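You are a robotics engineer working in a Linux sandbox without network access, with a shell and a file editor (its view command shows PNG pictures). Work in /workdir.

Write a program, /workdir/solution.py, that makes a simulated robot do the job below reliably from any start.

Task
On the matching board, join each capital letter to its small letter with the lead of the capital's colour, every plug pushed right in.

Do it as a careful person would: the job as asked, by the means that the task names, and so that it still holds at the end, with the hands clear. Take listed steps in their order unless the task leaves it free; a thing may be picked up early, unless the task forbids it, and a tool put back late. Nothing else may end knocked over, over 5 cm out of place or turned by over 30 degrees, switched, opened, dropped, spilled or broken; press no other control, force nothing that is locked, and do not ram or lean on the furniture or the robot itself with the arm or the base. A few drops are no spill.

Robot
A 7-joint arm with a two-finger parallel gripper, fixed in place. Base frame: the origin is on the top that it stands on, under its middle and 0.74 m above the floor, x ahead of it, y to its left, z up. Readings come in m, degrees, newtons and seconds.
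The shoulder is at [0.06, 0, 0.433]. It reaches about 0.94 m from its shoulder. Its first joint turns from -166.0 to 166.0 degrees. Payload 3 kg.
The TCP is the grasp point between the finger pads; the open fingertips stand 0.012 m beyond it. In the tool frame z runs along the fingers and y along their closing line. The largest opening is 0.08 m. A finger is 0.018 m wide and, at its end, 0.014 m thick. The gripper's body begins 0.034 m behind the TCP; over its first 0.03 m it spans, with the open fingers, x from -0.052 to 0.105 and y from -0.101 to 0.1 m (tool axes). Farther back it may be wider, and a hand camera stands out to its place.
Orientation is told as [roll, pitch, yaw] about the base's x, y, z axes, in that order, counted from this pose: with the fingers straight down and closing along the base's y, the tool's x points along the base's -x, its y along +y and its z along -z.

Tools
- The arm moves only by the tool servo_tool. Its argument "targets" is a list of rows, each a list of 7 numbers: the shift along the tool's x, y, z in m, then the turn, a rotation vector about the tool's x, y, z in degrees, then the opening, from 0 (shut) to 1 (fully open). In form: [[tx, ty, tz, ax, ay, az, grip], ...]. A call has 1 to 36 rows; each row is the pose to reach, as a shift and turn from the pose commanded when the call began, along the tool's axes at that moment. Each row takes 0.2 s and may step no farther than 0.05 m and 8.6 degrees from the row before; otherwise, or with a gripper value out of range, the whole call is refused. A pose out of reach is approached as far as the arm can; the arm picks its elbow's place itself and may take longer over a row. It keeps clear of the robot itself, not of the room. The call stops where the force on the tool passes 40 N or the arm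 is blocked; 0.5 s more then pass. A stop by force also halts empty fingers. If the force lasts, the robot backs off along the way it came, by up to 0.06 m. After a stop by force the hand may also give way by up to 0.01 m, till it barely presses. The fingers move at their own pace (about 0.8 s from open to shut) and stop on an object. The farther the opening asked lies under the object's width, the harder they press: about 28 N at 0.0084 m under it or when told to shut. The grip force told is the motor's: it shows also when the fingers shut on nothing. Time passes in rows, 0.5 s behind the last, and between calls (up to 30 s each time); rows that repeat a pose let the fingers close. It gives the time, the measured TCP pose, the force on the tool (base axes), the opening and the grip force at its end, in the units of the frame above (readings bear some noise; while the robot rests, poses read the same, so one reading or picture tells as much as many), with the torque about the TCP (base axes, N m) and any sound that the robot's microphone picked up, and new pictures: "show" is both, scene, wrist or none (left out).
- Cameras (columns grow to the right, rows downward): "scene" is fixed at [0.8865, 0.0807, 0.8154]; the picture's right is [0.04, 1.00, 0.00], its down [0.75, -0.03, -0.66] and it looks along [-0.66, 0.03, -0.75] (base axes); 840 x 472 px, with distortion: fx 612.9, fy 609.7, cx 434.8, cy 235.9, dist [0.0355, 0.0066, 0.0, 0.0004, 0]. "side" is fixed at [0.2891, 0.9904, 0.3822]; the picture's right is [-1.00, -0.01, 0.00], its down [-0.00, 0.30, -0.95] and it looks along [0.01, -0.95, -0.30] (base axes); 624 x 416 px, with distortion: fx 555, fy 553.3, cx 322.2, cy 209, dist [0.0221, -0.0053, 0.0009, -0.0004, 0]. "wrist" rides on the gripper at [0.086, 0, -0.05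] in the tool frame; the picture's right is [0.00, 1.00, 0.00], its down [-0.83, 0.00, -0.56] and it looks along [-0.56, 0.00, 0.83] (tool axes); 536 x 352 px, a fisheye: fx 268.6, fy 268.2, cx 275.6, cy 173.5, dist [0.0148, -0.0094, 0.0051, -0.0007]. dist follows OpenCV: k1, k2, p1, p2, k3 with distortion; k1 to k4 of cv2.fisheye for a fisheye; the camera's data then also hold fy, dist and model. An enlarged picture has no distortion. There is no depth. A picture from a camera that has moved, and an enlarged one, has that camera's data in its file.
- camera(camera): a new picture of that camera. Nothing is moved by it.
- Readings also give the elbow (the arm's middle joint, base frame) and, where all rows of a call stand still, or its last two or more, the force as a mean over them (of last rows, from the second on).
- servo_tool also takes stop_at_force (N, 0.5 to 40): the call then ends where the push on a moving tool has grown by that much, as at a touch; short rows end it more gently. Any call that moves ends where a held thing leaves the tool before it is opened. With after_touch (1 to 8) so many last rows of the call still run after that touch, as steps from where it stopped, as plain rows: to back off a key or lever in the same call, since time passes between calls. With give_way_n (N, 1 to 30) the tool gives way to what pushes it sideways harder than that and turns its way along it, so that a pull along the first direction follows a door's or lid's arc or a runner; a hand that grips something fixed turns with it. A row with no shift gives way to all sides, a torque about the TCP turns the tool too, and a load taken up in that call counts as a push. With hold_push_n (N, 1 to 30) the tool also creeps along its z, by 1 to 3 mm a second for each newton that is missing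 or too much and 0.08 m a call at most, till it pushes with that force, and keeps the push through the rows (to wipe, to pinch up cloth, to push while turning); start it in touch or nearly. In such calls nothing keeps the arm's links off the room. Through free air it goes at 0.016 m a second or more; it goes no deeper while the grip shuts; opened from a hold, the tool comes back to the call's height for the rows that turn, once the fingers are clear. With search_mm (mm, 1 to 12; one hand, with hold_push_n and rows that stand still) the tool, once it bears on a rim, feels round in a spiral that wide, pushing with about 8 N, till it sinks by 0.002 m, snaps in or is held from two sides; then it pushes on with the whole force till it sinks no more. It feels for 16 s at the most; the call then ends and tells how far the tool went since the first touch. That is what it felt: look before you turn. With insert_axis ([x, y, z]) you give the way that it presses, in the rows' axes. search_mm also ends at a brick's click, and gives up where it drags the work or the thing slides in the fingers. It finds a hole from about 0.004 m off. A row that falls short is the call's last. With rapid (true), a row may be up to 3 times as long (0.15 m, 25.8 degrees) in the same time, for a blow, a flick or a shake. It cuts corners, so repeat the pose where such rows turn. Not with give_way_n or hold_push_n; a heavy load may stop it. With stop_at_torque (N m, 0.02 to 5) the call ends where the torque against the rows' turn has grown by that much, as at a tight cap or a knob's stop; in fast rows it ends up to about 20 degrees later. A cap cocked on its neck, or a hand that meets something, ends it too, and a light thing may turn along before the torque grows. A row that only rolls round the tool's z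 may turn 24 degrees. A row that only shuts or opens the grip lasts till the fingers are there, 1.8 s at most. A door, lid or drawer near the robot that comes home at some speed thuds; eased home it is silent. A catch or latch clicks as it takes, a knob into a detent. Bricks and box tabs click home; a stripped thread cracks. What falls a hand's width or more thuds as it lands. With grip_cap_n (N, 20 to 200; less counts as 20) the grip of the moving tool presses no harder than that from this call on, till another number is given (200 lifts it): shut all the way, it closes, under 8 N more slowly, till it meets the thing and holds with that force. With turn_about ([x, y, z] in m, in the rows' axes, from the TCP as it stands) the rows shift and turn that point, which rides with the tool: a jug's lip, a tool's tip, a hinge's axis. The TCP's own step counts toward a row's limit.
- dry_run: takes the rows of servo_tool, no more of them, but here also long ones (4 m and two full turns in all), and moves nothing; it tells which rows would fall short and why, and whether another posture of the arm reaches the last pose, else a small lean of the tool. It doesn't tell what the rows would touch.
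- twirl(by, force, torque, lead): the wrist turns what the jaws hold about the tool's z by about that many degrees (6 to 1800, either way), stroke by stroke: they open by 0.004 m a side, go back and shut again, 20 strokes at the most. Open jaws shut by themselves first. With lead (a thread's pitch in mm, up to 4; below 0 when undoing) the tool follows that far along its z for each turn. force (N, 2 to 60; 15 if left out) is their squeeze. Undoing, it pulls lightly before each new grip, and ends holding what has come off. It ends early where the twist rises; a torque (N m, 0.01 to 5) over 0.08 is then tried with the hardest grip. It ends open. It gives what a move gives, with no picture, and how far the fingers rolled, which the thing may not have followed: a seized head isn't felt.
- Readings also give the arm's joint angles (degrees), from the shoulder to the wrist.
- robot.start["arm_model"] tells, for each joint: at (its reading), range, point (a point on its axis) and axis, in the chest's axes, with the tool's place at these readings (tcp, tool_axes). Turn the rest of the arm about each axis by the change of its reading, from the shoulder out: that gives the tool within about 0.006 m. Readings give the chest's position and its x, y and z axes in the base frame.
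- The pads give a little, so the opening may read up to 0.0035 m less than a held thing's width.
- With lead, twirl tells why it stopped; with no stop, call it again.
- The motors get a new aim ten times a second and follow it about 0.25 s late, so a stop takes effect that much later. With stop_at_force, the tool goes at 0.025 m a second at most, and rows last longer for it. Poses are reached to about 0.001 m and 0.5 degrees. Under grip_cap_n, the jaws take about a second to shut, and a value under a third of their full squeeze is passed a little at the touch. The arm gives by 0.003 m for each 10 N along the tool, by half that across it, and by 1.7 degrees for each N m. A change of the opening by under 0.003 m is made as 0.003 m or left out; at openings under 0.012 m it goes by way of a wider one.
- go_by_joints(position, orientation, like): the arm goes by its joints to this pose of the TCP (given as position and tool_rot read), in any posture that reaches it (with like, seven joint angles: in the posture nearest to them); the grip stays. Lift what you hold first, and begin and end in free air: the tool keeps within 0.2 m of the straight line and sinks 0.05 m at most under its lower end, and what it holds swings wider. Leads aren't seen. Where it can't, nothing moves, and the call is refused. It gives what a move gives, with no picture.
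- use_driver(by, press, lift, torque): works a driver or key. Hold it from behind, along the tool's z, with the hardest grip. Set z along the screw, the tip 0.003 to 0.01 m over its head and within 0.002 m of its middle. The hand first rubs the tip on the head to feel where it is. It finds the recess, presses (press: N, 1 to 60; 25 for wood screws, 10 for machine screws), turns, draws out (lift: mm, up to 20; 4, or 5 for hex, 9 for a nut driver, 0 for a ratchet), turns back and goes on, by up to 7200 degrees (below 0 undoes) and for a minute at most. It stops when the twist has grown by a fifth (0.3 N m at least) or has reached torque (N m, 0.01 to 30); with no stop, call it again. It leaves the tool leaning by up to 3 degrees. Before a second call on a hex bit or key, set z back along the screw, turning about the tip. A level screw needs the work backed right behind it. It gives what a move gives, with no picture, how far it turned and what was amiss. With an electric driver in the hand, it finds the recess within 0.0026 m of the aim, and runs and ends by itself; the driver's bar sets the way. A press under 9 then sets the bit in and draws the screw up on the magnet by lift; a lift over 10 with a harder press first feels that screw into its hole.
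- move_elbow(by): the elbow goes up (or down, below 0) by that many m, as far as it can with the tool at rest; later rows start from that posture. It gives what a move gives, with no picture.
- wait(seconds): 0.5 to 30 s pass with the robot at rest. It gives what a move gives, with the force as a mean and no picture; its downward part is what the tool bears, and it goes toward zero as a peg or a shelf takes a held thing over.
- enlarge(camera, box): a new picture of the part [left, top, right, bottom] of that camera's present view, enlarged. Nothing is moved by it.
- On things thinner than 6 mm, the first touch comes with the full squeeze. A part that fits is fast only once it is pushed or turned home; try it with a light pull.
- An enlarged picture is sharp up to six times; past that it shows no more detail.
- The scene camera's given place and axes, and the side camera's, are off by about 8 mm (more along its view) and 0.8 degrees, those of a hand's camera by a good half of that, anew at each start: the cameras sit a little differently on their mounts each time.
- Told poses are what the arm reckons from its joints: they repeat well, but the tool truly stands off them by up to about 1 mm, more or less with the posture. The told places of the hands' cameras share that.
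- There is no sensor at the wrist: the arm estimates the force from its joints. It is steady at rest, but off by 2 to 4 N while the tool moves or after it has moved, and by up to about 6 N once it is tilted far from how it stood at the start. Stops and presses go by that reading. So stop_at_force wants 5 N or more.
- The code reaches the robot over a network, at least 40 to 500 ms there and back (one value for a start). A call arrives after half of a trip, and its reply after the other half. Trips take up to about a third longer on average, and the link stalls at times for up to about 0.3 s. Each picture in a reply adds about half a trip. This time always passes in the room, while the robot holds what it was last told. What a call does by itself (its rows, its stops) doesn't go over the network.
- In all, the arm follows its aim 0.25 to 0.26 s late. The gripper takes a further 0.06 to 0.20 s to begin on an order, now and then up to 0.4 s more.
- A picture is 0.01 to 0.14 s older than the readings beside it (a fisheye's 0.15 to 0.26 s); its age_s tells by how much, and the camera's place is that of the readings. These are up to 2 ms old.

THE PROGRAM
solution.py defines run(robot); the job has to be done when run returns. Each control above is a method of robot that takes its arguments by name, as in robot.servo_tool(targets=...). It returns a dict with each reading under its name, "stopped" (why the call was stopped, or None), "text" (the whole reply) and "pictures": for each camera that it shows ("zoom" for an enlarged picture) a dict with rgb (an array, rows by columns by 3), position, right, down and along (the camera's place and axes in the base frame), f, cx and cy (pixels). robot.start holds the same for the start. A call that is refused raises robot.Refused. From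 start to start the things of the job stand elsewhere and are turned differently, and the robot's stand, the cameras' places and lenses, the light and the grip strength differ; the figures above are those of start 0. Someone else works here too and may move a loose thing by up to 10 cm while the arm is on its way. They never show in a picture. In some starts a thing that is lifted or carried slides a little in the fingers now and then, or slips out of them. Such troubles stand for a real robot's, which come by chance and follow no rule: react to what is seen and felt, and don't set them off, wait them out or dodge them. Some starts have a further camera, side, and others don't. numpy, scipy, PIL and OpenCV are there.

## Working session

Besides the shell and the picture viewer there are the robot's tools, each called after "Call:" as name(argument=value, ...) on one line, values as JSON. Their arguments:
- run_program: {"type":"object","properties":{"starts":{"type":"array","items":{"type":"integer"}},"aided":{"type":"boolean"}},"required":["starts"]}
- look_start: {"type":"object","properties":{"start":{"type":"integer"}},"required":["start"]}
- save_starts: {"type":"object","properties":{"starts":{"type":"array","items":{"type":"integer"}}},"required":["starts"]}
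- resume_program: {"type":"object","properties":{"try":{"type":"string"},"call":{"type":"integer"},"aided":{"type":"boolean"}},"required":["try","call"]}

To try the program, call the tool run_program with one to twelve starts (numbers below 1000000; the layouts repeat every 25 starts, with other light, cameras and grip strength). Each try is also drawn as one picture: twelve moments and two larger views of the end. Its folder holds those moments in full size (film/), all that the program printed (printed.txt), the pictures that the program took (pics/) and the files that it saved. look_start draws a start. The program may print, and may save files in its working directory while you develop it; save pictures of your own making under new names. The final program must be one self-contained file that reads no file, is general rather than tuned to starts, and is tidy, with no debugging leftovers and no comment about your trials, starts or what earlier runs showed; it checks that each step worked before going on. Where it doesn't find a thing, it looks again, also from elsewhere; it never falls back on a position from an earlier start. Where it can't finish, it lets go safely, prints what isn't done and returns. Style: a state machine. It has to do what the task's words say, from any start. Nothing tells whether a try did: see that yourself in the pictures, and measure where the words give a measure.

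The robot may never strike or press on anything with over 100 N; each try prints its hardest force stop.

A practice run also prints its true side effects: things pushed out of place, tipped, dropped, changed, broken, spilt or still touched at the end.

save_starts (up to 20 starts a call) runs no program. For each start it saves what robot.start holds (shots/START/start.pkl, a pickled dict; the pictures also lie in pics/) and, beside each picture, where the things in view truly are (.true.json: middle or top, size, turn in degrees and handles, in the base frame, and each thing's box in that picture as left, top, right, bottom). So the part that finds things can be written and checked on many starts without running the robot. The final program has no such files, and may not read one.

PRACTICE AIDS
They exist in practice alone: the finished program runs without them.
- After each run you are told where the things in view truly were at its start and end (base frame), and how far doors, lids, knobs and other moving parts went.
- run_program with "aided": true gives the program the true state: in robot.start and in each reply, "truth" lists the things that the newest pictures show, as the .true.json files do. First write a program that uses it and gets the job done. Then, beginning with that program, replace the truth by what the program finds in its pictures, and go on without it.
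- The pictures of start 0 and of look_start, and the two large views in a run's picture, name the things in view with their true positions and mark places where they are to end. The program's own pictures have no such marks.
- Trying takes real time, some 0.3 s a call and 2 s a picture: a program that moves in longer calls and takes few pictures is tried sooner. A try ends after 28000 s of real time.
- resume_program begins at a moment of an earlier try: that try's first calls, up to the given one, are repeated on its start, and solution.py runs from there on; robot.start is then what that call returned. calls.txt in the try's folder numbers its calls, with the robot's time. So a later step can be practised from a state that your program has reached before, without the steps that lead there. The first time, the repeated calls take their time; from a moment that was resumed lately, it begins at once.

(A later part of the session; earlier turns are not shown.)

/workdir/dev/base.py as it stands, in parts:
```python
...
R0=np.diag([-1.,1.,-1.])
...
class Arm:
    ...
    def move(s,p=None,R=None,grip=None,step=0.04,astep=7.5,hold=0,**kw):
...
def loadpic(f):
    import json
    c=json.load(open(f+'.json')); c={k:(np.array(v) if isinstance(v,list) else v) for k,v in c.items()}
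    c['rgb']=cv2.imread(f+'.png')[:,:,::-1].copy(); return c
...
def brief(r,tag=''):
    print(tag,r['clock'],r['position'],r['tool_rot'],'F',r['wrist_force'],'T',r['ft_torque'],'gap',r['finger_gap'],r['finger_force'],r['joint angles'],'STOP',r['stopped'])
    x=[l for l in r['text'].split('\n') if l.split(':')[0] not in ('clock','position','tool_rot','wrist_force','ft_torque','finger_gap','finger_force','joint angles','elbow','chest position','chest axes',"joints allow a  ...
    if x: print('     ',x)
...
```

```bash
cd /workdir; d=$(ls -d runs/* | tail -1); echo $d; cut -c1-900 $d/printed.txt
```

```text
runs/007_start0
 2.3 [0.4497, 0.0003, 0.1998] [0.1, 0.0, 0.0] F [-0.1, 0.1, 0.1] T [-0.08, 0.06, 0.13] gap 0.08 0.1 [14.8, 3.3, -14.1, 158.0, 2.7, 18.8, -1.9] STOP None
{'stopped': None, 'text': 'every row is in reach', 'every row is in reach': '', 'pictures': {}} 0.09420061111450195
{'stopped': None, 'text': 'would fall short: row 2, 3 (row 2: joint 4, 6 at its end (1 is at the shoulder); short by 0.072 m and 1.0 degrees; no clear posture reaches the last pose from here)', 'would fall short': 'row 2, 3 (row 2: joint 4, 6 at its end (1 is at the shoulder); short by 0.072 m and 1.0 degrees; no clear posture reaches the last pose from here)', 'pictures': {}} 0.223785400390625
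0 0 0 0.33 would fall short: row 15, 16, 17, 18, 19, 20 (row 15: the arm would meet the robot's body; short by 0.018 m and 0.0 degrees; no clear posture reaches the last pose from here)
0 0 -0.15 0.38 would fall short: row 19, 20 (row 19: the arm would meet the robot's body; short by 0.008 m and 0.0 degrees; no clear posture reaches the last pose from here; it does with the tool turned by [0.0, 30.0, 0.0] degrees about the base axes)
90 0 0 0.44 would fall short: row 15, 16, 17, 18, 19, 20 (row 15: the arm would meet the robot's body; short by 0.015 m and 0.0 degrees; no clear posture reaches the last pose from here)
90 0 -0.15 0.44 would fall short: row 19, 20 (row 19: the arm would meet the robot's body; short by 0.005 m and 0.0 degrees; no clear posture reaches the last pose from here; it does with the tool turned by [0.0, 30.0, 0.0] degrees about the base axes)
0 25 0 0.39 would fall short: row 17, 18, 19, 20 (row 17: the arm would meet the robot's body; short by 0.021 m and 0.0 degrees; no clear posture reaches the last pose from here)
0 25 -0.15 0.4 would fall short: row 20 (row 20: the arm would meet the robot's body; short by 0.004 m and 0.0 degrees; no clear posture reaches the last pose from here; it does with the tool turned by [-10.0, 11.0, 4.0] degrees about the base axes)
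0 50 0 0.41 would fall short: row 19, 20 (row 19: the arm would meet the robot's body; short by 0.016 m and 0.0 degrees; no clear posture reaches the last pose from here; it does with the tool turned by [-14.0, 21.0, 16.0] degrees about the base axes)
0 50 -0.15 0.11 every row is in reach
90 50 0 0.49 would fall short: row 15, 16, 17, 18, 19, 20 (row 15: the arm would meet the robot's body; short by 0.013 m and 0.0 degrees; no clear posture reaches the last pose from here)
90 50 -0.15 0.48 would fall short: row 15, 16, 17, 18, 19, 20 (row 15: the arm would meet the robot's body; short by 0.013 m and 0.0 degrees; no clear posture reaches the last pose from here)
60 50 0 0.46 would fall short: row 17, 18, 19, 20 (row 17: the arm would meet the robot's body; short by 0.014 m and 0.0 degrees; no clear posture reaches the last pose from here)
60 50 -0.15 0.45 would fall short: row 17, 18, 19, 20 (row 17: the arm would meet the robot's body; short by 0.014 m and 0.0 degrees; no clear posture reaches the last pose from here)
```

```bash
cd /workdir/dev; cat >> base.py <<'EOF'
def ori(psi,tau): return Rot.from_euler('yz',[tau,psi],degrees=True).as_matrix()@R0
def view_pose(target,dist,psi,tau):
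    R=ori(psi,tau); cam=np.array(target)-dist*(R@np.array([-0.5612,0,0.8277]))
    return cam-R@np.array([0.086,0,-0.05]),R
EOF
cat > e5.py <<'EOF'
def run(robot):
    t0=time.time()
    a=Arm(robot); log=[]
    def shot(tag,box):
        r=robot.enlarge(camera='wrist',box=box); log.append((tag,r['pictures']['zoom'],a.r['position'],a.r['tool_rot'],a.r['joint angles'],r.get('truth')))
    def native(tag):
        r=robot.camera(camera='wrist'); log.append((tag,r['pictures']['wrist'],a.r['position'],a.r['tool_rot'],a.r['joint angles'],r.get('truth'))); return r
    brief(a.move(*view_pose([0.35,0,0],0.55,0,34),hold=1))
    r=native('over'); shot('overz',[40,0,500,352])
    T=r['truth']+robot.start['truth']
    b=[t for t in T if 'board' in t['name']][0]; c=np.array(b['centre'])+[0,0,0.02]
    for dy in (-0.33,0.25):
        brief(a.move(*view_pose([0.35,c[1]+dy,0],0.45,0,34),hold=1))
        native('side'); shot('sidez',[100,0,452,352])
        for box in ([96,0,286,190],[266,0,456,190],[96,150,286,340],[266,150,456,340]): shot('tile',box)
    az=np.degrees(np.arctan2(c[1],c[0]-0.06))
    for psi,tau,d in ((az-20,34,0.27),(az+80,20,0.27),(az+160,-10,0.27),(az+160,-30,0.2)):
        brief(a.move(*view_pose(c,d,psi,tau),hold=1))
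        shot('cal',[116,14,436,334])
    pickle.dump((log,T),open('log.pkl','wb'))
    print('real',time.time()-t0)
EOF
cat base.py e5.py > ../solution.py
```

```text
(no output)
```

Call:
run_program(starts=[0,2,5,8,9,12,13,16,19,20,22,23], aided=true)

```text
start 0: the program ran to its end; ended at 20 s after 25 calls; force stops 0; side effects: none; picture: runs/008_start0/film.png
truly, at the start (base frame, m): pink lead middle [0.193, -0.039, 0.004]; pink plug middle [0.275, -0.122, 0.006], turned 33.0 degrees; pink plug middle [0.24, -0.144, 0.007], turned 30.0 degrees; yellow lead middle [0.33, -0.099, 0.004]; yellow plug middle [0.372, -0.208, 0.006], turned 9.0 degrees; yellow plug middle [0.331, -0.214, 0.007], turned 7.0 degrees; green lead middle [0.514, -0.084, 0.004]; green plug middle [0.496, -0.199, 0.006], turned -21.0 degrees; green plug middle [0.457, -0.184, 0.007], turned -23.0 degrees; blue lead middle [0.51, 0.348, 0.004]; blue plug middle [0.404, 0.396, 0.006], turned -126.0 degrees; blue plug middle [0.428, 0.429, 0.007], turned -128.0 degrees; matching board middle [0.332, 0.162, 0.02], turned 98.0 degrees
truly, at the end (base frame, m): pink lead middle [0.193, -0.039, 0.004]; pink plug middle [0.275, -0.122, 0.006], turned 33.0 degrees; pink plug middle [0.24, -0.144, 0.007], turned 30.0 degrees; yellow lead middle [0.33, -0.099, 0.004]; yellow plug middle [0.372, -0.208, 0.006], turned 9.0 degrees; yellow plug middle [0.331, -0.214, 0.007], turned 7.0 degrees; green lead middle [0.514, -0.084, 0.004]; green plug middle [0.496, -0.199, 0.006], turned -21.0 degrees; green plug middle [0.457, -0.184, 0.007], turned -23.0 degrees; blue lead middle [0.51, 0.348, 0.004]; blue plug middle [0.404, 0.396, 0.006], turned -126.0 degrees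; blue plug middle [0.428, 0.429, 0.007], turned -128.0 degrees; matching board middle [0.332, 0.162, 0.02], turned 98.0 degrees
 2.4 [0.3919, -0.0, 0.4605] [0.2, 34.1, 0.0] F [-0.2, -1.3, -2.3] T [0.08, 0.17, 0.12] gap 0.08 0.1 [16.7, -17.0, -15.3, 130.0, -2.4, 100.5, 3.7] STOP None
 4.4 [0.3916, -0.168, 0.3601] [0.2, 34.2, 0.0] F [-1.0, 0.3, -1.9] T [-0.06, 0.05, 0.16] gap 0.08 0.0 [6.7, -5.8, -27.2, 133.9, -13.4, 84.3, -14.2] STOP None
 8.8 [0.3919, 0.4123, 0.3607] [0.1, 34.1, 0.0] F [-1.3, -0.6, -2.8] T [0.0, 0.1, 0.12] gap 0.08 0.1 [40.6, 15.6, 2.6, 107.8, 22.1, 83.2, 35.3] STOP None
 11.8 [0.374, 0.1701, 0.2202] [0.3, 34.0, 10.6] F [-0.5, 0.0, -2.3] T [0.01, 0.04, 0.09] gap 0.08 0.0 [29.6, 9.2, -4.8, 140.7, 9.9, 63.6, 7.1] STOP None
 15.5 [0.3326, 0.1601, 0.2257] [-0.2, 19.9, 110.8] F [-0.8, -1.5, -1.7] T [0.03, 0.02, -0.02] gap 0.08 0.1 [33.6, -10.1, 1.6, 166.0, -35.3, 34.2, -44.5] STOP None
 18.8 [0.4249, 0.1796, 0.1998] [-0.3, -10.0, -169.4] F [-1.8, -0.4, -0.9] T [-0.02, -0.24, 0.05] gap 0.08 0.0 [32.1, 7.5, -6.2, 148.5, 6.7, 33.8, -170.6] STOP None
 20.2 [0.4107, 0.1772, 0.1271] [-0.1, -29.9, -169.1] F [-0.9, -0.7, -1.8] T [0.05, -0.01, 0.06] gap 0.08 0.0 [32.3, 25.5, -7.1, 134.9, 13.4, 49.9, -177.2] STOP None
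real 32.350592851638794

start 2: the program ran to its end; ended at 26 s after 25 calls; force stops 0; side effects: none; picture: runs/008_start2/film.png
truly, at the start (base frame, m): pink lead middle [0.297, 0.024, 0.004]; pink plug middle [0.273, -0.09, 0.01], turned -44.0 degrees; pink plug middle [0.258, -0.081, 0.006], turned 8.0 degrees; yellow lead middle [0.263, -0.136, 0.003]; yellow plug middle [0.31, -0.243, 0.006], turned 8.0 degrees; yellow plug middle [0.27, -0.251, 0.006], turned 12.0 degrees; green lead middle [0.443, -0.108, 0.004]; green plug middle [0.445, -0.224, 0.006], turned -10.0 degrees; green plug middle [0.405, -0.217, 0.007], turned -13.0 degrees; blue lead middle [0.482, 0.413, 0.004]; blue plug middle [0.382, 0.355, 0.006], turned -72.0 degrees; blue plug middle [0.369, 0.394, 0.007], turned -74.0 degrees; matching board middle [0.295, 0.149, 0.021], turned 85.0 degrees
truly, at the end (base frame, m): pink lead middle [0.297, 0.024, 0.004]; pink plug middle [0.273, -0.09, 0.01], turned -44.0 degrees; pink plug middle [0.258, -0.081, 0.006], turned 8.0 degrees; yellow lead middle [0.263, -0.136, 0.003]; yellow plug middle [0.31, -0.243, 0.006], turned 8.0 degrees; yellow plug middle [0.27, -0.251, 0.006], turned 12.0 degrees; green lead middle [0.443, -0.108, 0.004]; green plug middle [0.445, -0.224, 0.006], turned -10.0 degrees; green plug middle [0.405, -0.217, 0.007], turned -13.0 degrees; blue lead middle [0.482, 0.413, 0.004]; blue plug middle [0.382, 0.355, 0.006], turned -72.0 degrees; blue plug middle [0.369, 0.394, 0.007], turned -74.0 degrees; matching board middle [0.295, 0.149, 0.021], turned 85.0 degrees
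 2.2 [0.392, 0.0001, 0.4607] [0.3, 33.8, 0.2] F [-1.1, 1.8, 0.9] T [-0.04, 0.2, -0.17] gap 0.08 0.1 [7.5, -16.7, -7.0, 130.1, -1.0, 100.2, 1.5] STOP None
 5.1 [0.3924, -0.1813, 0.3603] [0.3, 33.9, 0.1] F [-1.3, 1.1, 3.0] T [0.01, -0.18, 0.03] gap 0.08 0.0 [-2.8, -4.8, -19.3, 133.1, -13.3, 83.7, -16.3] STOP None
 11.3 [0.3919, 0.3996, 0.3603] [0.1, 33.9, 0.1] F [1.1, 0.7, 2.0] T [0.26, 0.04, 0.11] gap 0.08 0.0 [28.3, 14.5, 14.9, 110.1, 19.2, 81.8, 36.3] STOP None
 16.0 [0.3368, 0.158, 0.2212] [0.0, 34.1, 12.4] F [0.2, 1.9, 2.5] T [0.05, 0.19, 0.21] gap 0.08 0.1 [18.5, 4.2, 7.4, 147.9, 8.0, 61.5, 7.7] STOP None
 20.3 [0.2954, 0.1475, 0.226] [0.0, 20.2, 112.4] F [2.3, -1.3, 0.0] T [0.27, 0.28, 0.02] gap 0.08 0.1 [28.7, -16.9, 10.3, 172.9, -30.9, 33.4, -46.6] STOP None
 24.0 [0.3878, 0.1696, 0.2005] [0.1, -10.0, -167.6] F [-0.4, -0.2, 2.4] T [0.13, 0.03, -0.01] gap 0.08 0.2 [39.5, 2.8, -12.3, 155.3, 5.8, 31.8, -170.4] STOP None
 25.9 [0.3734, 0.1661, 0.1271] [-0.1, -30.1, -167.5] F [0.1, 0.9, 3.0] T [0.13, 0.11, 0.23] gap 0.08 0.1 [35.6, 22.0, -9.0, 142.0, 14.3, 46.6, -178.8] STOP None
real 38.778945207595825

start 5: the program ran to its end; ended at 23 s after 25 calls; force stops 0; side effects: none; picture: runs/008_start5/film.png
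truly, at the start (base frame, m): pink lead middle [0.25, -0.042, 0.004]; pink plug middle [0.203, -0.148, 0.006], turned -36.0 degrees; pink plug middle [0.17, -0.125, 0.006], turned -36.0 degrees; yellow lead middle [0.246, -0.051, 0.006]; yellow plug middle [0.286, -0.159, 0.006], turned 10.0 degrees; yellow plug middle [0.246, -0.166, 0.006], turned 10.0 degrees; green lead middle [0.466, -0.068, 0.004]; green plug middle [0.454, -0.184, 0.006], turned -17.0 degrees; green plug middle [0.415, -0.171, 0.007], turned -20.0 degrees; blue lead middle [0.327, 0.375, 0.003]; blue plug middle [0.216, 0.413, 0.006], turned -121.0 degrees; blue plug middle [0.238, 0.449, 0.007], turned -123.0 degrees; matching board middle [0.243, 0.209, 0.021], turned 104.0 degrees
truly, at the end (base frame, m): pink lead middle [0.25, -0.042, 0.004]; pink plug middle [0.203, -0.148, 0.006], turned -36.0 degrees; pink plug middle [0.17, -0.125, 0.006], turned -36.0 degrees; yellow lead middle [0.246, -0.051, 0.006]; yellow plug middle [0.286, -0.159, 0.006], turned 10.0 degrees; yellow plug middle [0.246, -0.166, 0.006], turned 10.0 degrees; green lead middle [0.466, -0.068, 0.004]; green plug middle [0.454, -0.184, 0.006], turned -17.0 degrees; green plug middle [0.415, -0.171, 0.007], turned -20.0 degrees; blue lead middle [0.327, 0.375, 0.003]; blue plug middle [0.216, 0.413, 0.006], turned -121.0 degrees; blue plug middle [0.238, 0.449, 0.007], turned -123.0 degrees; matching board middle [0.243, 0.209, 0.021], turned 104.0 degrees
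 3.0 [0.3918, 0.0002, 0.4612] [0.1, 34.0, 0.0] F [0.8, 2.9, -0.7] T [-0.23, 0.07, -0.03] gap 0.0799 0.0 [31.5, -19.0, -28.6, 129.9, -5.1, 100.9, 7.5] STOP None
 5.1 [0.3919, -0.1218, 0.3605] [0.1, 34.2, 0.0] F [1.1, 2.5, -2.1] T [-0.13, 0.11, 0.06] gap 0.0799 0.1 [26.7, -10.0, -41.1, 136.1, -13.2, 85.6, -6.9] STOP None
 10.3 [0.3922, 0.4593, 0.3604] [-0.1, 34.1, 0.0] F [2.4, 0.8, -0.1] T [-0.07, 0.15, 0.03] gap 0.0799 0.1 [55.1, 21.6, -10.4, 99.5, 27.0, 86.0, 36.1] STOP None
 14.1 [0.2804, 0.2288, 0.2212] [0.1, 34.1, 28.9] F [-0.2, 1.5, 0.1] T [-0.23, 0.0, -0.03] gap 0.0799 0.1 [52.5, 4.1, -10.1, 148.0, 9.3, 61.6, 6.4] STOP None
 18.0 [0.244, 0.207, 0.2261] [0.0, 19.9, 128.7] F [-0.2, 0.5, -1.0] T [0.01, -0.11, -0.09] gap 0.0799 0.1 [59.7, -16.8, -6.7, 172.4, -38.2, 35.8, -41.8] STOP None
 21.4 [0.3255, 0.2548, 0.2004] [0.2, -10.0, -151.3] F [-1.0, 0.4, -0.3] T [-0.01, -0.13, -0.02] gap 0.0799 0.0 [71.8, 2.9, -27.8, 155.5, 7.2, 31.8, -171.3] STOP None
 23.1 [0.3131, 0.2472, 0.1279] [0.2, -30.0, -151.2] F [1.4, 1.5, -0.2] T [-0.09, 0.12, -0.02] gap 0.0799 0.0 [68.7, 23.9, -24.2, 141.6, 22.8, 48.7, -184.9] STOP None
real 43.32254910469055

start 8: the program ran to its end; ended at 30 s after 25 calls; force stops 0; side effects: none; picture: runs/008_start8/film.png
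truly, at the start (base frame, m): pink lead middle [0.236, -0.435, 0.004]; pink plug middle [0.289, -0.539, 0.006], turned 16.0 degrees; pink plug middle [0.249, -0.55, 0.007], turned 13.0 degrees; yellow lead middle [0.348, -0.433, 0.004]; yellow plug middle [0.378, -0.546, 0.006], turned 3.0 degrees; yellow plug middle [0.337, -0.548, 0.007], turned 1.0 degrees; green lead middle [0.445, -0.327, 0.009]; green plug middle [0.51, -0.422, 0.006], turned 25.0 degrees; green plug middle [0.474, -0.439, 0.006], turned 25.0 degrees; blue lead middle [0.45, 0.082, 0.004]; blue plug middle [0.335, 0.065, 0.006], turned -93.0 degrees; blue plug middle [0.338, 0.106, 0.007], turned -96.0 degrees; matching board middle [0.287, -0.155, 0.02], turned 101.0 degrees
truly, at the end (base frame, m): pink lead middle [0.236, -0.435, 0.004]; pink plug middle [0.289, -0.539, 0.006], turned 16.0 degrees; pink plug middle [0.249, -0.55, 0.007], turned 13.0 degrees; yellow lead middle [0.348, -0.433, 0.004]; yellow plug middle [0.378, -0.546, 0.006], turned 3.0 degrees; yellow plug middle [0.337, -0.548, 0.007], turned 1.0 degrees; green lead middle [0.445, -0.327, 0.009]; green plug middle [0.51, -0.422, 0.006], turned 25.0 degrees; green plug middle [0.474, -0.439, 0.006], turned 25.0 degrees; blue lead middle [0.45, 0.082, 0.004]; blue plug middle [0.335, 0.065, 0.006], turned -93.0 degrees; blue plug middle [0.338, 0.106, 0.007], turned -96.0 degrees; matching board middle [0.287, -0.155, 0.02], turned 101.0 degrees
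 1.9 [0.3925, -0.0003, 0.4609] [-0.1, 33.8, -0.2] F [0.1, 1.1, 0.2] T [0.01, 0.09, -0.32] gap 0.0799 0.0 [-2.9, -16.5, 2.6, 130.0, 0.4, 100.3, -0.5] STOP None
 6.6 [0.392, -0.4852, 0.3605] [-0.1, 33.9, -0.2] F [0.4, 1.1, 0.1] T [-0.05, 0.15, -0.08] gap 0.0799 0.1 [-29.1, 25.8, -21.9, 95.7, -16.4, 82.9, -45.3] STOP None
 13.6 [0.3917, 0.0958, 0.3604] [0.0, 33.9, 0.1] F [0.6, 0.3, 0.9] T [0.08, -0.12, -0.2] gap 0.0799 0.2 [5.0, -8.8, 7.0, 137.7, 7.5, 84.6, 8.6] STOP None
 19.4 [0.3113, -0.1901, 0.22] [-0.1, 34.0, -54.3] F [0.5, 1.2, 1.3] T [-0.22, 0.06, -0.11] gap 0.0799 0.1 [-21.4, 4.1, -19.2, 148.6, 9.9, 61.3, 5.9] STOP None
 23.7 [0.2858, -0.1569, 0.2253] [0.2, 19.8, 45.6] F [1.3, 0.9, 0.3] T [-0.18, -0.03, -0.23] gap 0.0799 0.0 [-17.4, -17.1, -13.6, 172.4, -40.9, 36.8, -40.1] STOP None
 27.7 [0.3425, -0.2319, 0.1992] [-0.1, -9.9, 125.8] F [0.4, 1.2, 0.2] T [-0.09, 0.07, -0.24] gap 0.0799 0.1 [-0.8, 3.1, -38.1, 156.0, 8.8, 31.3, -172.8] STOP None
 29.8 [0.3334, -0.2206, 0.1267] [0.1, -30.2, 125.8] F [1.1, 1.3, -0.9] T [-0.1, 0.09, -0.09] gap 0.0799 0.1 [-8.9, 25.2, -29.1, 141.6, 26.0, 49.6, -187.6] STOP None
real 48.74494218826294

start 9: the program ran to its end; ended at 35 s after 25 calls; force stops 0; side effects: none; picture: runs/008_start9/film.png
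truly, at the start (base frame, m): pink lead middle [0.219, -0.515, 0.004]; pink plug middle [0.255, -0.626, 0.006], turned 6.0 degrees; pink plug middle [0.213, -0.63, 0.007], turned 3.0 degrees; yellow lead middle [0.299, -0.532, 0.004]; yellow plug middle [0.353, -0.635, 0.006], turned 16.0 degrees; yellow plug middle [0.313, -0.646, 0.007], turned 13.0 degrees; green lead middle [0.444, -0.543, 0.004]; green plug middle [0.471, -0.656, 0.006], turned 2.0 degrees; green plug middle [0.43, -0.657, 0.007], turned 0.0 degrees; blue lead middle [0.355, 0.091, 0.004]; blue plug middle [0.265, 0.018, 0.006], turned -62.0 degrees; blue plug middle [0.246, 0.055, 0.007], turned -65.0 degrees; matching board middle [0.284, -0.25, 0.02], turned 80.0 degrees
truly, at the end (base frame, m): pink lead middle [0.219, -0.515, 0.004]; pink plug middle [0.255, -0.626, 0.006], turned 6.0 degrees; pink plug middle [0.213, -0.63, 0.007], turned 3.0 degrees; yellow lead middle [0.299, -0.532, 0.004]; yellow plug middle [0.353, -0.635, 0.006], turned 16.0 degrees; yellow plug middle [0.313, -0.646, 0.007], turned 13.0 degrees; green lead middle [0.444, -0.543, 0.004]; green plug middle [0.471, -0.656, 0.006], turned 2.0 degrees; green plug middle [0.43, -0.657, 0.007], turned 0.0 degrees; blue lead middle [0.355, 0.091, 0.004]; blue plug middle [0.265, 0.018, 0.006], turned -62.0 degrees; blue plug middle [0.246, 0.055, 0.007], turned -65.0 degrees; matching board middle [0.284, -0.25, 0.02], turned 80.0 degrees; green bead middle [0.279, -0.517, -0.201], turned 90.0 degrees; blue bead middle [0.279, -0.583, -0.201], turned 90.0 degrees; bead tray middle [0.18, -0.55, -0.207], turned 90.0 degrees
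 2.7 [0.3915, 0.0001, 0.4604] [0.1, 33.9, 0.1] F [0.6, -2.2, 0.5] T [0.19, 0.0, 0.01] gap 0.08 0.0 [-16.0, -17.2, 14.7, 130.2, 2.6, 100.4, -3.7] STOP None
 8.1 [0.3915, -0.5803, 0.3596] [0.2, 34.0, 0.1] F [-1.5, 0.5, 0.9] T [0.04, -0.02, 0.12] gap 0.08 0.0 [-45.4, 39.5, -10.2, 72.3, -20.6, 89.7, -50.5] STOP None
 15.9 [0.3916, 0.0001, 0.3606] [0.1, 33.9, 0.1] F [0.3, -3.0, 1.4] T [0.35, -0.13, -0.09] gap 0.08 0.1 [-12.6, -10.7, 12.3, 139.4, 1.7, 85.0, -1.9] STOP None
 22.8 [0.2995, -0.2897, 0.2201] [-0.1, 34.2, -68.3] F [1.6, -1.8, 1.9] T [0.13, 0.07, 0.13] gap 0.08 0.1 [-43.1, 12.0, -10.7, 136.9, 11.0, 65.3, 6.4] STOP None
 27.3 [0.2823, -0.2508, 0.2254] [-0.1, 19.9, 32.0] F [-1.8, -1.2, -0.4] T [0.25, -0.14, 0.15] gap 0.08 0.1 [-37.1, -7.1, -7.1, 162.6, -36.8, 35.1, -43.7] STOP None
 31.4 [0.3193, -0.3384, 0.1992] [-0.1, -10.1, 111.8] F [0.5, -0.8, 1.1] T [0.12, -0.09, 0.15] gap 0.08 0.0 [-42.2, 10.2, -10.4, 144.6, 8.0, 35.4, -171.3] STOP None
 33.8 [0.3141, -0.3246, 0.1262] [-0.2, -30.2, 112.0] F [0.9, -1.7, 3.0] T [0.24, 0.1, 0.22] gap 0.08 0.0 [-46.2, 27.7, -7.6, 130.7, 13.7, 52.2, -177.1] STOP None
real 48.99531269073486

start 12: the program crashed; ended at 2 s after 3 calls; force stops 0; side effects: none; picture: runs/008_start12/film.png
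truly, at the start (base frame, m): pink lead middle [0.225, -0.088, 0.004]; pink plug middle [0.256, -0.201, 0.006], turned 4.0 degrees; pink plug middle [0.214, -0.203, 0.007], turned 1.0 degrees; yellow lead middle [0.311, -0.046, 0.004]; yellow plug middle [0.327, -0.161, 0.006], turned -3.0 degrees; yellow plug middle [0.286, -0.158, 0.007], turned -6.0 degrees; green lead middle [0.379, -0.011, 0.005]; green plug middle [0.427, -0.117, 0.006], turned 13.0 degrees; green plug middle [0.388, -0.126, 0.006], turned 12.0 degrees; blue lead middle [0.406, 0.509, 0.004]; blue plug middle [0.327, 0.424, 0.006], turned -55.0 degrees; blue plug middle [0.303, 0.458, 0.007], turned -57.0 degrees
truly, at the end (base frame, m): pink lead middle [0.225, -0.088, 0.004]; pink plug middle [0.256, -0.201, 0.006], turned 4.0 degrees; pink plug middle [0.214, -0.203, 0.007], turned 1.0 degrees; yellow lead middle [0.311, -0.046, 0.004]; yellow plug middle [0.327, -0.161, 0.006], turned -3.0 degrees; yellow plug middle [0.286, -0.158, 0.007], turned -6.0 degrees; green lead middle [0.379, -0.011, 0.005]; green plug middle [0.427, -0.117, 0.006], turned 13.0 degrees; green plug middle [0.388, -0.126, 0.006], turned 12.0 degrees; blue lead middle [0.406, 0.509, 0.004]; blue plug middle [0.327, 0.424, 0.006], turned -55.0 degrees; blue plug middle [0.303, 0.458, 0.007], turned -57.0 degrees
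 1.8 [0.3927, 0.0002, 0.4614] [0.0, 34.1, 0.0] F [-0.8, -1.2, 0.1] T [0.11, -0.01, 0.09] gap 0.0801 0.1 [11.8, -16.6, -10.8, 129.8, -1.7, 100.6, 2.6] STOP None
Traceback (most recent call last):
  File "solution.py", line 83, in run
    b=[t for t in T if 'board' in t['name']][0]; c=np.array(b['centre'])+[0,0,0.02]
      ~~~~~~~~~~~~~~~~~~~~~~~~~~~~~~~~~~~~~~^^^
IndexError: list index out of range

start 13: the program ran to its end; ended at 30 s after 25 calls; force stops 0; side effects: none; picture: runs/008_start13/film.png
truly, at the start (base frame, m): pink lead middle [0.189, -0.1, 0.003]; pink plug middle [0.251, -0.199, 0.006], turned 20.0 degrees; pink plug middle [0.212, -0.213, 0.007], turned 17.0 degrees; yellow lead middle [0.21, 0.046, 0.004]; yellow plug middle [0.237, -0.066, 0.006], turned 1.0 degrees; yellow plug middle [0.181, -0.07, 0.006], turned -10.0 degrees; green lead middle [0.331, -0.085, 0.004]; green plug middle [0.4, -0.179, 0.006], turned 25.0 degrees; green plug middle [0.362, -0.196, 0.007], turned 22.0 degrees; blue lead middle [0.462, 0.411, 0.004]; blue plug middle [0.346, 0.417, 0.006], turned -105.0 degrees; blue plug middle [0.356, 0.457, 0.007], turned -107.0 degrees; matching board middle [0.285, 0.221, 0.02], turned 118.0 degrees
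truly, at the end (base frame, m): pink lead middle [0.189, -0.1, 0.003]; pink plug middle [0.251, -0.199, 0.006], turned 20.0 degrees; pink plug middle [0.212, -0.213, 0.007], turned 17.0 degrees; yellow lead middle [0.21, 0.046, 0.004]; yellow plug middle [0.237, -0.066, 0.006], turned 1.0 degrees; yellow plug middle [0.181, -0.07, 0.006], turned -10.0 degrees; green lead middle [0.331, -0.085, 0.004]; green plug middle [0.4, -0.179, 0.006], turned 25.0 degrees; green plug middle [0.362, -0.196, 0.007], turned 22.0 degrees; blue lead middle [0.462, 0.411, 0.004]; blue plug middle [0.346, 0.417, 0.006], turned -105.0 degrees; blue plug middle [0.356, 0.457, 0.007], turned -107.0 degrees; matching board middle [0.285, 0.221, 0.02], turned 118.0 degrees
 2.3 [0.3919, -0.0001, 0.4604] [0.3, 33.9, 0.2] F [2.1, 0.6, 0.1] T [0.1, 0.14, -0.02] gap 0.08 0.1 [-19.6, -17.3, 17.8, 130.0, 3.1, 100.5, -4.6] STOP None
 5.3 [0.3922, -0.1096, 0.3608] [0.3, 34.1, 0.2] F [0.4, -0.4, -0.3] T [0.24, 0.06, -0.09] gap 0.08 0.1 [-25.1, -8.2, 11.0, 137.0, -6.5, 84.3, -12.3] STOP None
 12.8 [0.3923, 0.4708, 0.3603] [-0.1, 34.0, 0.1] F [0.8, -0.9, 1.3] T [0.17, -0.03, -0.11] gap 0.08 0.1 [12.4, 28.1, 40.5, 98.5, 8.7, 81.2, 49.8] STOP None
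 18.5 [0.3241, 0.2387, 0.2211] [-0.1, 34.0, 24.4] F [1.9, -0.9, 0.2] T [0.02, 0.02, -0.22] gap 0.08 0.0 [0.0, 11.4, 37.9, 141.1, 1.4, 63.0, 13.9] STOP None
 22.9 [0.2861, 0.2194, 0.2255] [0.1, 19.9, 124.7] F [1.9, -0.6, 0.1] T [-0.05, 0.14, -0.1] gap 0.08 0.0 [8.8, -14.3, 44.5, 167.5, -18.0, 30.2, -56.6] STOP None
 27.2 [0.3706, 0.26, 0.1998] [0.0, -10.1, -155.4] F [2.1, -2.0, 1.6] T [0.22, 0.26, -0.09] gap 0.08 0.1 [8.9, 8.4, 29.3, 148.7, -3.1, 33.7, -163.6] STOP None
 29.4 [0.3578, 0.2538, 0.1272] [0.3, -30.1, -155.5] F [0.8, 0.0, 0.9] T [0.09, 0.01, -0.15] gap 0.08 0.0 [10.7, 28.0, 25.2, 135.1, -7.8, 49.4, -161.5] STOP None
real 46.91744112968445

start 16: the program ran to its end; ended at 22 s after 25 calls; force stops 0; side effects: none; picture: runs/008_start16/film.png
truly, at the start (base frame, m): pink lead middle [0.226, 0.05, 0.004]; pink plug middle [0.222, -0.066, 0.006], turned -12.0 degrees; pink plug middle [0.183, -0.058, 0.006], turned -15.0 degrees; yellow lead middle [0.258, -0.025, 0.004]; yellow plug middle [0.32, -0.123, 0.006], turned 22.0 degrees; yellow plug middle [0.283, -0.138, 0.006], turned 22.0 degrees; green lead middle [0.392, -0.03, 0.004]; green plug middle [0.405, -0.145, 0.006], turned -5.0 degrees; green plug middle [0.364, -0.142, 0.007], turned -8.0 degrees; blue lead middle [0.312, 0.577, 0.004]; blue plug middle [0.227, 0.498, 0.006], turned -58.0 degrees; blue plug middle [0.206, 0.533, 0.007], turned -61.0 degrees; matching board middle [0.237, 0.25, 0.021], turned 105.0 degrees
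truly, at the end (base frame, m): pink lead middle [0.226, 0.05, 0.004]; pink plug middle [0.222, -0.066, 0.006], turned -12.0 degrees; pink plug middle [0.183, -0.058, 0.006], turned -15.0 degrees; yellow lead middle [0.258, -0.025, 0.004]; yellow plug middle [0.32, -0.123, 0.006], turned 22.0 degrees; yellow plug middle [0.283, -0.138, 0.006], turned 22.0 degrees; green lead middle [0.392, -0.03, 0.004]; green plug middle [0.405, -0.145, 0.006], turned -5.0 degrees; green plug middle [0.364, -0.142, 0.007], turned -8.0 degrees; blue lead middle [0.312, 0.577, 0.004]; blue plug middle [0.227, 0.498, 0.006], turned -58.0 degrees; blue plug middle [0.206, 0.533, 0.007], turned -61.0 degrees; matching board middle [0.237, 0.25, 0.021], turned 105.0 degrees
 3.6 [0.3914, 0.0002, 0.4609] [0.0, 34.0, 0.0] F [0.3, -1.6, 1.3] T [0.08, -0.09, 0.0] gap 0.08 0.1 [41.5, -21.2, -37.4, 129.9, -7.3, 101.3, 10.7] STOP None
 5.4 [0.3921, -0.0802, 0.3607] [-0.1, 34.0, -0.1] F [0.1, -0.8, 0.2] T [0.01, 0.06, 0.1] gap 0.08 0.0 [38.5, -13.6, -47.4, 137.7, -12.8, 86.2, -0.2] STOP None
 10.1 [0.3912, 0.5003, 0.3599] [-0.2, 34.0, -0.1] F [1.5, -0.9, 0.6] T [-0.04, 0.0, -0.06] gap 0.08 0.0 [63.2, 27.6, -18.1, 91.5, 31.5, 88.9, 37.1] STOP None
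 13.2 [0.2715, 0.2737, 0.2217] [0.1, 34.1, 35.1] F [1.0, 0.0, -0.3] T [-0.07, 0.09, 0.05] gap 0.08 0.1 [67.1, 8.0, -18.1, 142.7, 11.2, 63.5, 5.3] STOP None
 16.9 [0.2386, 0.2486, 0.2267] [0.0, 20.0, 134.9] F [0.5, -0.7, 0.0] T [0.03, 0.03, 0.12] gap 0.08 0.1 [73.0, -12.1, -14.8, 167.2, -40.1, 36.4, -41.2] STOP None
 20.2 [0.3149, 0.3038, 0.2007] [-0.2, -10.1, -145.0] F [1.1, -0.8, 0.5] T [-0.02, -0.02, 0.01] gap 0.08 0.0 [74.8, 6.8, -24.4, 150.2, 10.2, 33.8, -173.6] STOP None
 21.7 [0.3028, 0.2955, 0.1281] [0.0, -30.1, -145.2] F [0.7, -1.1, 0.1] T [0.01, 0.04, 0.08] gap 0.08 0.0 [71.5, 26.2, -21.4, 136.2, 21.7, 51.2, -183.6] STOP None
real 33.51778745651245

start 19: the program ran to its end; ended at 24 s after 25 calls; force stops 0; side effects: none; picture: runs/008_start19/film.png
truly, at the start (base frame, m): pink lead middle [0.182, -0.435, 0.004]; pink plug middle [0.243, -0.534, 0.006], turned 20.0 degrees; pink plug middle [0.204, -0.548, 0.007], turned 18.0 degrees; yellow lead middle [0.3, -0.433, 0.004]; yellow plug middle [0.329, -0.545, 0.006], turned 3.0 degrees; yellow plug middle [0.288, -0.547, 0.007], turned 0.0 degrees; green lead middle [0.449, -0.357, 0.004]; green plug middle [0.409, -0.466, 0.006], turned -32.0 degrees; green plug middle [0.374, -0.444, 0.007], turned -34.0 degrees; blue lead middle [0.306, 0.062, 0.004]; blue plug middle [0.196, 0.023, 0.006], turned -82.0 degrees; blue plug middle [0.19, 0.064, 0.007], turned -85.0 degrees; matching board middle [0.267, -0.16, 0.02], turned 86.0 degrees
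truly, at the end (base frame, m): pink lead middle [0.182, -0.435, 0.004]; pink plug middle [0.243, -0.534, 0.006], turned 20.0 degrees; yellow lead middle [0.3, -0.433, 0.004]; yellow plug middle [0.329, -0.545, 0.006], turned 3.0 degrees; yellow plug middle [0.288, -0.547, 0.007], turned 0.0 degrees; green lead middle [0.449, -0.357, 0.004]; green plug middle [0.409, -0.466, 0.006], turned -32.0 degrees; green plug middle [0.374, -0.444, 0.007], turned -34.0 degrees; blue lead middle [0.306, 0.062, 0.004]; blue plug middle [0.196, 0.023, 0.006], turned -82.0 degrees; blue plug middle [0.19, 0.064, 0.007], turned -85.0 degrees; matching board middle [0.267, -0.16, 0.02], turned 86.0 degrees
 3.8 [0.3923, -0.0, 0.4612] [-0.3, 33.8, 0.0] F [-0.7, -0.6, -1.9] T [-0.2, -0.1, -0.21] gap 0.08 0.0 [-42.3, -21.5, 38.2, 129.9, 7.3, 101.1, -11.0] STOP None
 7.4 [0.3921, -0.4902, 0.3601] [0.0, 33.9, 0.1] F [2.3, -0.6, -2.7] T [0.02, 0.28, -0.18] gap 0.08 0.0 [-61.3, 25.9, 16.2, 93.6, -30.3, 87.9, -36.9] STOP None
 11.8 [0.3923, 0.0898, 0.3607] [-0.1, 33.9, 0.1] F [0.5, 0.4, -3.0] T [-0.25, 0.29, -0.11] gap 0.08 0.0 [-36.2, -12.9, 46.5, 137.5, 13.0, 86.0, 1.6] STOP None
 15.1 [0.2892, -0.1961, 0.2203] [0.3, 34.1, -57.4] F [-0.4, 0.7, -3.5] T [-0.12, 0.07, 0.08] gap 0.08 0.1 [-61.8, 2.1, 17.3, 151.1, 8.0, 60.4, 7.1] STOP None
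 19.2 [0.2658, -0.1616, 0.2254] [0.1, 20.1, 42.3] F [0.5, -0.7, -1.7] T [0.0, 0.22, -0.12] gap 0.08 0.1 [-4.9, -21.5, -31.7, 173.7, -49.7, 41.9, -33.9] STOP None
 22.5 [0.3177, -0.2403, 0.1994] [-0.1, -10.1, 122.2] F [-0.4, 2.5, -1.1] T [-0.28, -0.07, 0.02] gap 0.08 0.1 [32.0, 3.3, -73.9, 158.1, 11.7, 31.2, -175.0] STOP None
 24.0 [0.3107, -0.2284, 0.1265] [0.1, -30.1, 122.4] F [-1.1, 1.0, -3.3] T [0.12, -0.09, -0.05] gap 0.08 0.1 [7.2, 31.3, -46.2, 142.7, 38.7, 53.8, -196.9] STOP None
real 35.84753966331482

start 20: the program crashed; ended at 3 s after 3 calls; force stops 0; side effects: none; picture: runs/008_start20/film.png
truly, at the start (base frame, m): pink lead middle [0.235, 0.066, 0.004]; pink plug middle [0.22, -0.049, 0.006], turned -17.0 degrees; pink plug middle [0.182, -0.038, 0.006], turned -20.0 degrees; yellow lead middle [0.308, -0.012, 0.003]; yellow plug middle [0.321, -0.127, 0.006], turned -5.0 degrees; yellow plug middle [0.28, -0.123, 0.007], turned -8.0 degrees; green lead middle [0.374, -0.026, 0.005]; green plug middle [0.397, -0.14, 0.006], turned 0.0 degrees; green plug middle [0.357, -0.14, 0.006], turned -1.0 degrees; blue lead middle [0.31, 0.454, 0.003]; blue plug middle [0.194, 0.458, 0.006], turned -104.0 degrees; blue plug middle [0.204, 0.499, 0.006], turned -107.0 degrees
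truly, at the end (base frame, m): pink lead middle [0.235, 0.066, 0.004]; pink plug middle [0.22, -0.049, 0.006], turned -17.0 degrees; pink plug middle [0.182, -0.038, 0.006], turned -20.0 degrees; yellow lead middle [0.308, -0.012, 0.003]; yellow plug middle [0.321, -0.127, 0.006], turned -5.0 degrees; yellow plug middle [0.28, -0.123, 0.007], turned -8.0 degrees; green lead middle [0.374, -0.026, 0.005]; green plug middle [0.397, -0.14, 0.006], turned 0.0 degrees; green plug middle [0.357, -0.14, 0.006], turned -1.0 degrees; blue lead middle [0.31, 0.454, 0.003]; blue plug middle [0.194, 0.458, 0.006], turned -104.0 degrees; blue plug middle [0.204, 0.499, 0.006], turned -107.0 degrees
 1.9 [0.3919, 0.0, 0.461] [0.1, 34.0, 0.0] F [-1.3, -0.5, -1.1] T [0.07, -0.1, -0.17] gap 0.0801 0.1 [-2.9, -16.5, 2.6, 130.0, 0.5, 100.4, -0.7] STOP None
Traceback (most recent call last):
  File "solution.py", line 83, in run
    b=[t for t in T if 'board' in t['name']][0]; c=np.array(b['centre'])+[0,0,0.02]
      ~~~~~~~~~~~~~~~~~~~~~~~~~~~~~~~~~~~~~~^^^
IndexError: list index out of range

start 22: the program crashed; ended at 4 s after 3 calls; force stops 0; side effects: none; picture: runs/008_start22/film.png
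truly, at the start (base frame, m): pink lead middle [0.158, -0.452, 0.004]; pink plug middle [0.247, -0.528, 0.006], turned 34.0 degrees; pink plug middle [0.212, -0.554, 0.006], turned 35.0 degrees; yellow lead middle [0.248, -0.503, 0.004]; yellow plug middle [0.288, -0.611, 0.006], turned 12.0 degrees; yellow plug middle [0.249, -0.62, 0.006], turned 12.0 degrees; green lead middle [0.337, -0.477, 0.004]; green plug middle [0.363, -0.59, 0.006], turned 2.0 degrees; green plug middle [0.322, -0.591, 0.007], turned -1.0 degrees; blue lead middle [0.344, 0.124, 0.004]; blue plug middle [0.243, 0.066, 0.006], turned -71.0 degrees; blue plug middle [0.23, 0.105, 0.007], turned -74.0 degrees
truly, at the end (base frame, m): pink lead middle [0.158, -0.452, 0.004]; pink plug middle [0.247, -0.528, 0.006], turned 34.0 degrees; pink plug middle [0.212, -0.554, 0.006], turned 35.0 degrees; yellow lead middle [0.248, -0.503, 0.004]; yellow plug middle [0.288, -0.611, 0.006], turned 12.0 degrees; yellow plug middle [0.249, -0.62, 0.006], turned 12.0 degrees; green lead middle [0.337, -0.477, 0.004]; green plug middle [0.363, -0.59, 0.006], turned 2.0 degrees; green plug middle [0.322, -0.591, 0.007], turned -1.0 degrees; blue lead middle [0.344, 0.124, 0.004]; blue plug middle [0.243, 0.066, 0.006], turned -71.0 degrees; blue plug middle [0.23, 0.105, 0.007], turned -74.0 degrees
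 3.6 [0.3915, 0.0005, 0.46] [0.1, 34.1, 0.1] F [0.5, -0.8, -1.1] T [-0.09, 0.16, -0.02] gap 0.08 0.1 [-67.9, -34.8, 58.1, 129.1, 16.4, 104.7, -24.4] STOP None
Traceback (most recent call last):
  File "solution.py", line 83, in run
    b=[t for t in T if 'board' in t['name']][0]; c=np.array(b['centre'])+[0,0,0.02]
      ~~~~~~~~~~~~~~~~~~~~~~~~~~~~~~~~~~~~~~^^^
IndexError: list index out of range

start 23: the program crashed; ended at 3 s after 3 calls; force stops 0; side effects: none; picture: runs/008_start23/film.png
truly, at the start (base frame, m): pink lead middle [0.243, -0.039, 0.004]; pink plug middle [0.24, -0.153, 0.006], turned -8.0 degrees; pink plug middle [0.2, -0.148, 0.008], turned -15.0 degrees; yellow lead middle [0.268, -0.054, 0.005]; yellow plug middle [0.323, -0.157, 0.006], turned 17.0 degrees; yellow plug middle [0.284, -0.169, 0.006], turned 16.0 degrees; green lead middle [0.419, 0.003, 0.004]; green plug middle [0.439, -0.112, 0.006], turned -1.0 degrees; green plug middle [0.398, -0.111, 0.007], turned -4.0 degrees; blue lead middle [0.348, 0.531, 0.004]; blue plug middle [0.237, 0.496, 0.006], turned -84.0 degrees; blue plug middle [0.233, 0.537, 0.007], turned -87.0 degrees
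truly, at the end (base frame, m): pink lead middle [0.243, -0.039, 0.004]; pink plug middle [0.24, -0.153, 0.006], turned -8.0 degrees; pink plug middle [0.2, -0.148, 0.008], turned -15.0 degrees; yellow lead middle [0.268, -0.054, 0.005]; yellow plug middle [0.323, -0.157, 0.006], turned 17.0 degrees; yellow plug middle [0.284, -0.169, 0.006], turned 16.0 degrees; green lead middle [0.419, 0.003, 0.004]; green plug middle [0.439, -0.112, 0.006], turned -1.0 degrees; green plug middle [0.398, -0.111, 0.007], turned -4.0 degrees; blue lead middle [0.348, 0.531, 0.004]; blue plug middle [0.237, 0.496, 0.006], turned -84.0 degrees; blue plug middle [0.233, 0.537, 0.007], turned -87.0 degrees
 2.2 [0.3918, -0.0004, 0.4611] [-0.2, 33.8, 0.1] F [1.0, -0.1, -1.5] T [0.01, 0.13, -0.06] gap 0.0799 0.0 [-12.9, -17.0, 11.8, 130.1, 1.8, 100.4, -2.9] STOP None
Traceback (most recent call last):
  File "solution.py", line 83, in run
    b=[t for t in T if 'board' in t['name']][0]; c=np.array(b['centre'])+[0,0,0.02]
      ~~~~~~~~~~~~~~~~~~~~~~~~~~~~~~~~~~~~~~^^^
IndexError: list index out of range
```

```bash
cd /workdir; ls runs; grep -h real runs/*/printed.txt; d=$(ls -d runs/* | tail -1); cut -c1-250 $d/printed.txt; grep -l -i "reach" runs/*/printed.txt
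```

```text
003_start0
004_start0
005_start0
006_start0
007_start0
008_start0
008_start12
008_start13
008_start16
008_start19
008_start2
008_start20
008_start22
008_start23
008_start5
008_start8
008_start9
real 32.350592851638794
real 46.91744112968445
real 33.51778745651245
real 35.84753966331482
real 38.778945207595825
real 43.32254910469055
real 48.74494218826294
real 48.99531269073486
 2.7 [0.3915, 0.0001, 0.4604] [0.1, 33.9, 0.1] F [0.6, -2.2, 0.5] T [0.19, 0.0, 0.01] gap 0.08 0.0 [-16.0, -17.2, 14.7, 130.2, 2.6, 100.4, -3.7] STOP None
 8.1 [0.3915, -0.5803, 0.3596] [0.2, 34.0, 0.1] F [-1.5, 0.5, 0.9] T [0.04, -0.02, 0.12] gap 0.08 0.0 [-45.4, 39.5, -10.2, 72.3, -20.6, 89.7, -50.5] STOP None
 15.9 [0.3916, 0.0001, 0.3606] [0.1, 33.9, 0.1] F [0.3, -3.0, 1.4] T [0.35, -0.13, -0.09] gap 0.08 0.1 [-12.6, -10.7, 12.3, 139.4, 1.7, 85.0, -1.9] STOP None
 22.8 [0.2995, -0.2897, 0.2201] [-0.1, 34.2, -68.3] F [1.6, -1.8, 1.9] T [0.13, 0.07, 0.13] gap 0.08 0.1 [-43.1, 12.0, -10.7, 136.9, 11.0, 65.3, 6.4] STOP None
 27.3 [0.2823, -0.2508, 0.2254] [-0.1, 19.9, 32.0] F [-1.8, -1.2, -0.4] T [0.25, -0.14, 0.15] gap 0.08 0.1 [-37.1, -7.1, -7.1, 162.6, -36.8, 35.1, -43.7] STOP None
 31.4 [0.3193, -0.3384, 0.1992] [-0.1, -10.1, 111.8] F [0.5, -0.8, 1.1] T [0.12, -0.09, 0.15] gap 0.08 0.0 [-42.2, 10.2, -10.4, 144.6, 8.0, 35.4, -171.3] STOP None
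 33.8 [0.3141, -0.3246, 0.1262] [-0.2, -30.2, 112.0] F [0.9, -1.7, 3.0] T [0.24, 0.1, 0.22] gap 0.08 0.0 [-46.2, 27.7, -7.6, 130.7, 13.7, 52.2, -177.1] STOP None
real 48.99531269073486
runs/004_start0/printed.txt
runs/007_start0/printed.txt
```

```bash
cd /workdir/dev; cat > t4.py <<'EOF'
from base import *
import glob
L={i:pickle.load(open(f'../runs/008_start{i}/log.pkl','rb')) for i in (0,2,5,8,9,13,16,19)}
for e in L[0][0][:8]+L[0][0][-1:]: print(e[0],e[1]['rgb'].shape,e[1]['f'],e[1]['cx'],e[1]['cy'],e[1]['position'])
print([ (L[i][0][0][1]['f'],L[i][0][0][1]['cx'],L[i][0][0][1]['cy']) for i in L])
def r(im): return cv2.resize(im[:,:,::-1],(380,380),interpolation=cv2.INTER_AREA)
rows=[np.hstack([r(L[i][0][k][1]['rgb']) for k in (1,3,5,14,17)]) for i in (2,8,13)]
rows.append(np.hstack([r(loadpic(sorted(glob.glob(f'../runs/008_start{i}/pics/*zoom.png'))[0][:-4])['rgb']) for i in (12,20,22,23,9)]))
cv2.imwrite('../v/a.jpg',np.vstack(rows),[1,90])
EOF
python3 t4.py
```

```text
over (352, 536, 3) 268.6 275.6 173.5 [ 0.3488 -0.0011  0.5503]
overz (536, 536, 3) 184.4 280.4 263.2 [ 0.3488 -0.001   0.5503]
side (352, 536, 3) 268.6 275.6 173.5 [ 0.3487 -0.169   0.4498]
sidez (536, 536, 3) 287.3 266.9 262.4 [ 0.3487 -0.1689  0.4499]
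tile (536, 536, 3) 539.4 511.5 495.8 [ 0.3488 -0.1688  0.4499]
tile (536, 536, 3) 537.8 22.2 495.7 [ 0.3488 -0.1688  0.4499]
tile (536, 536, 3) 548.3 511.4 58.6 [ 0.3488 -0.1687  0.4499]
tile (536, 536, 3) 547.0 22.3 58.7 [ 0.3488 -0.1687  0.45  ]
cal (536, 536, 3) 341.4 266.9 266.7 [0.5086 0.1953 0.1275]
[(268.6, 275.6, 173.5), (268.6, 275.6, 173.5), (268.6, 275.6, 173.5), (268.6, 275.6, 173.5), (268.6, 275.6, 173.5), (268.6, 275.6, 173.5), (268.6, 275.6, 173.5), (268.6, 275.6, 173.5)]
```

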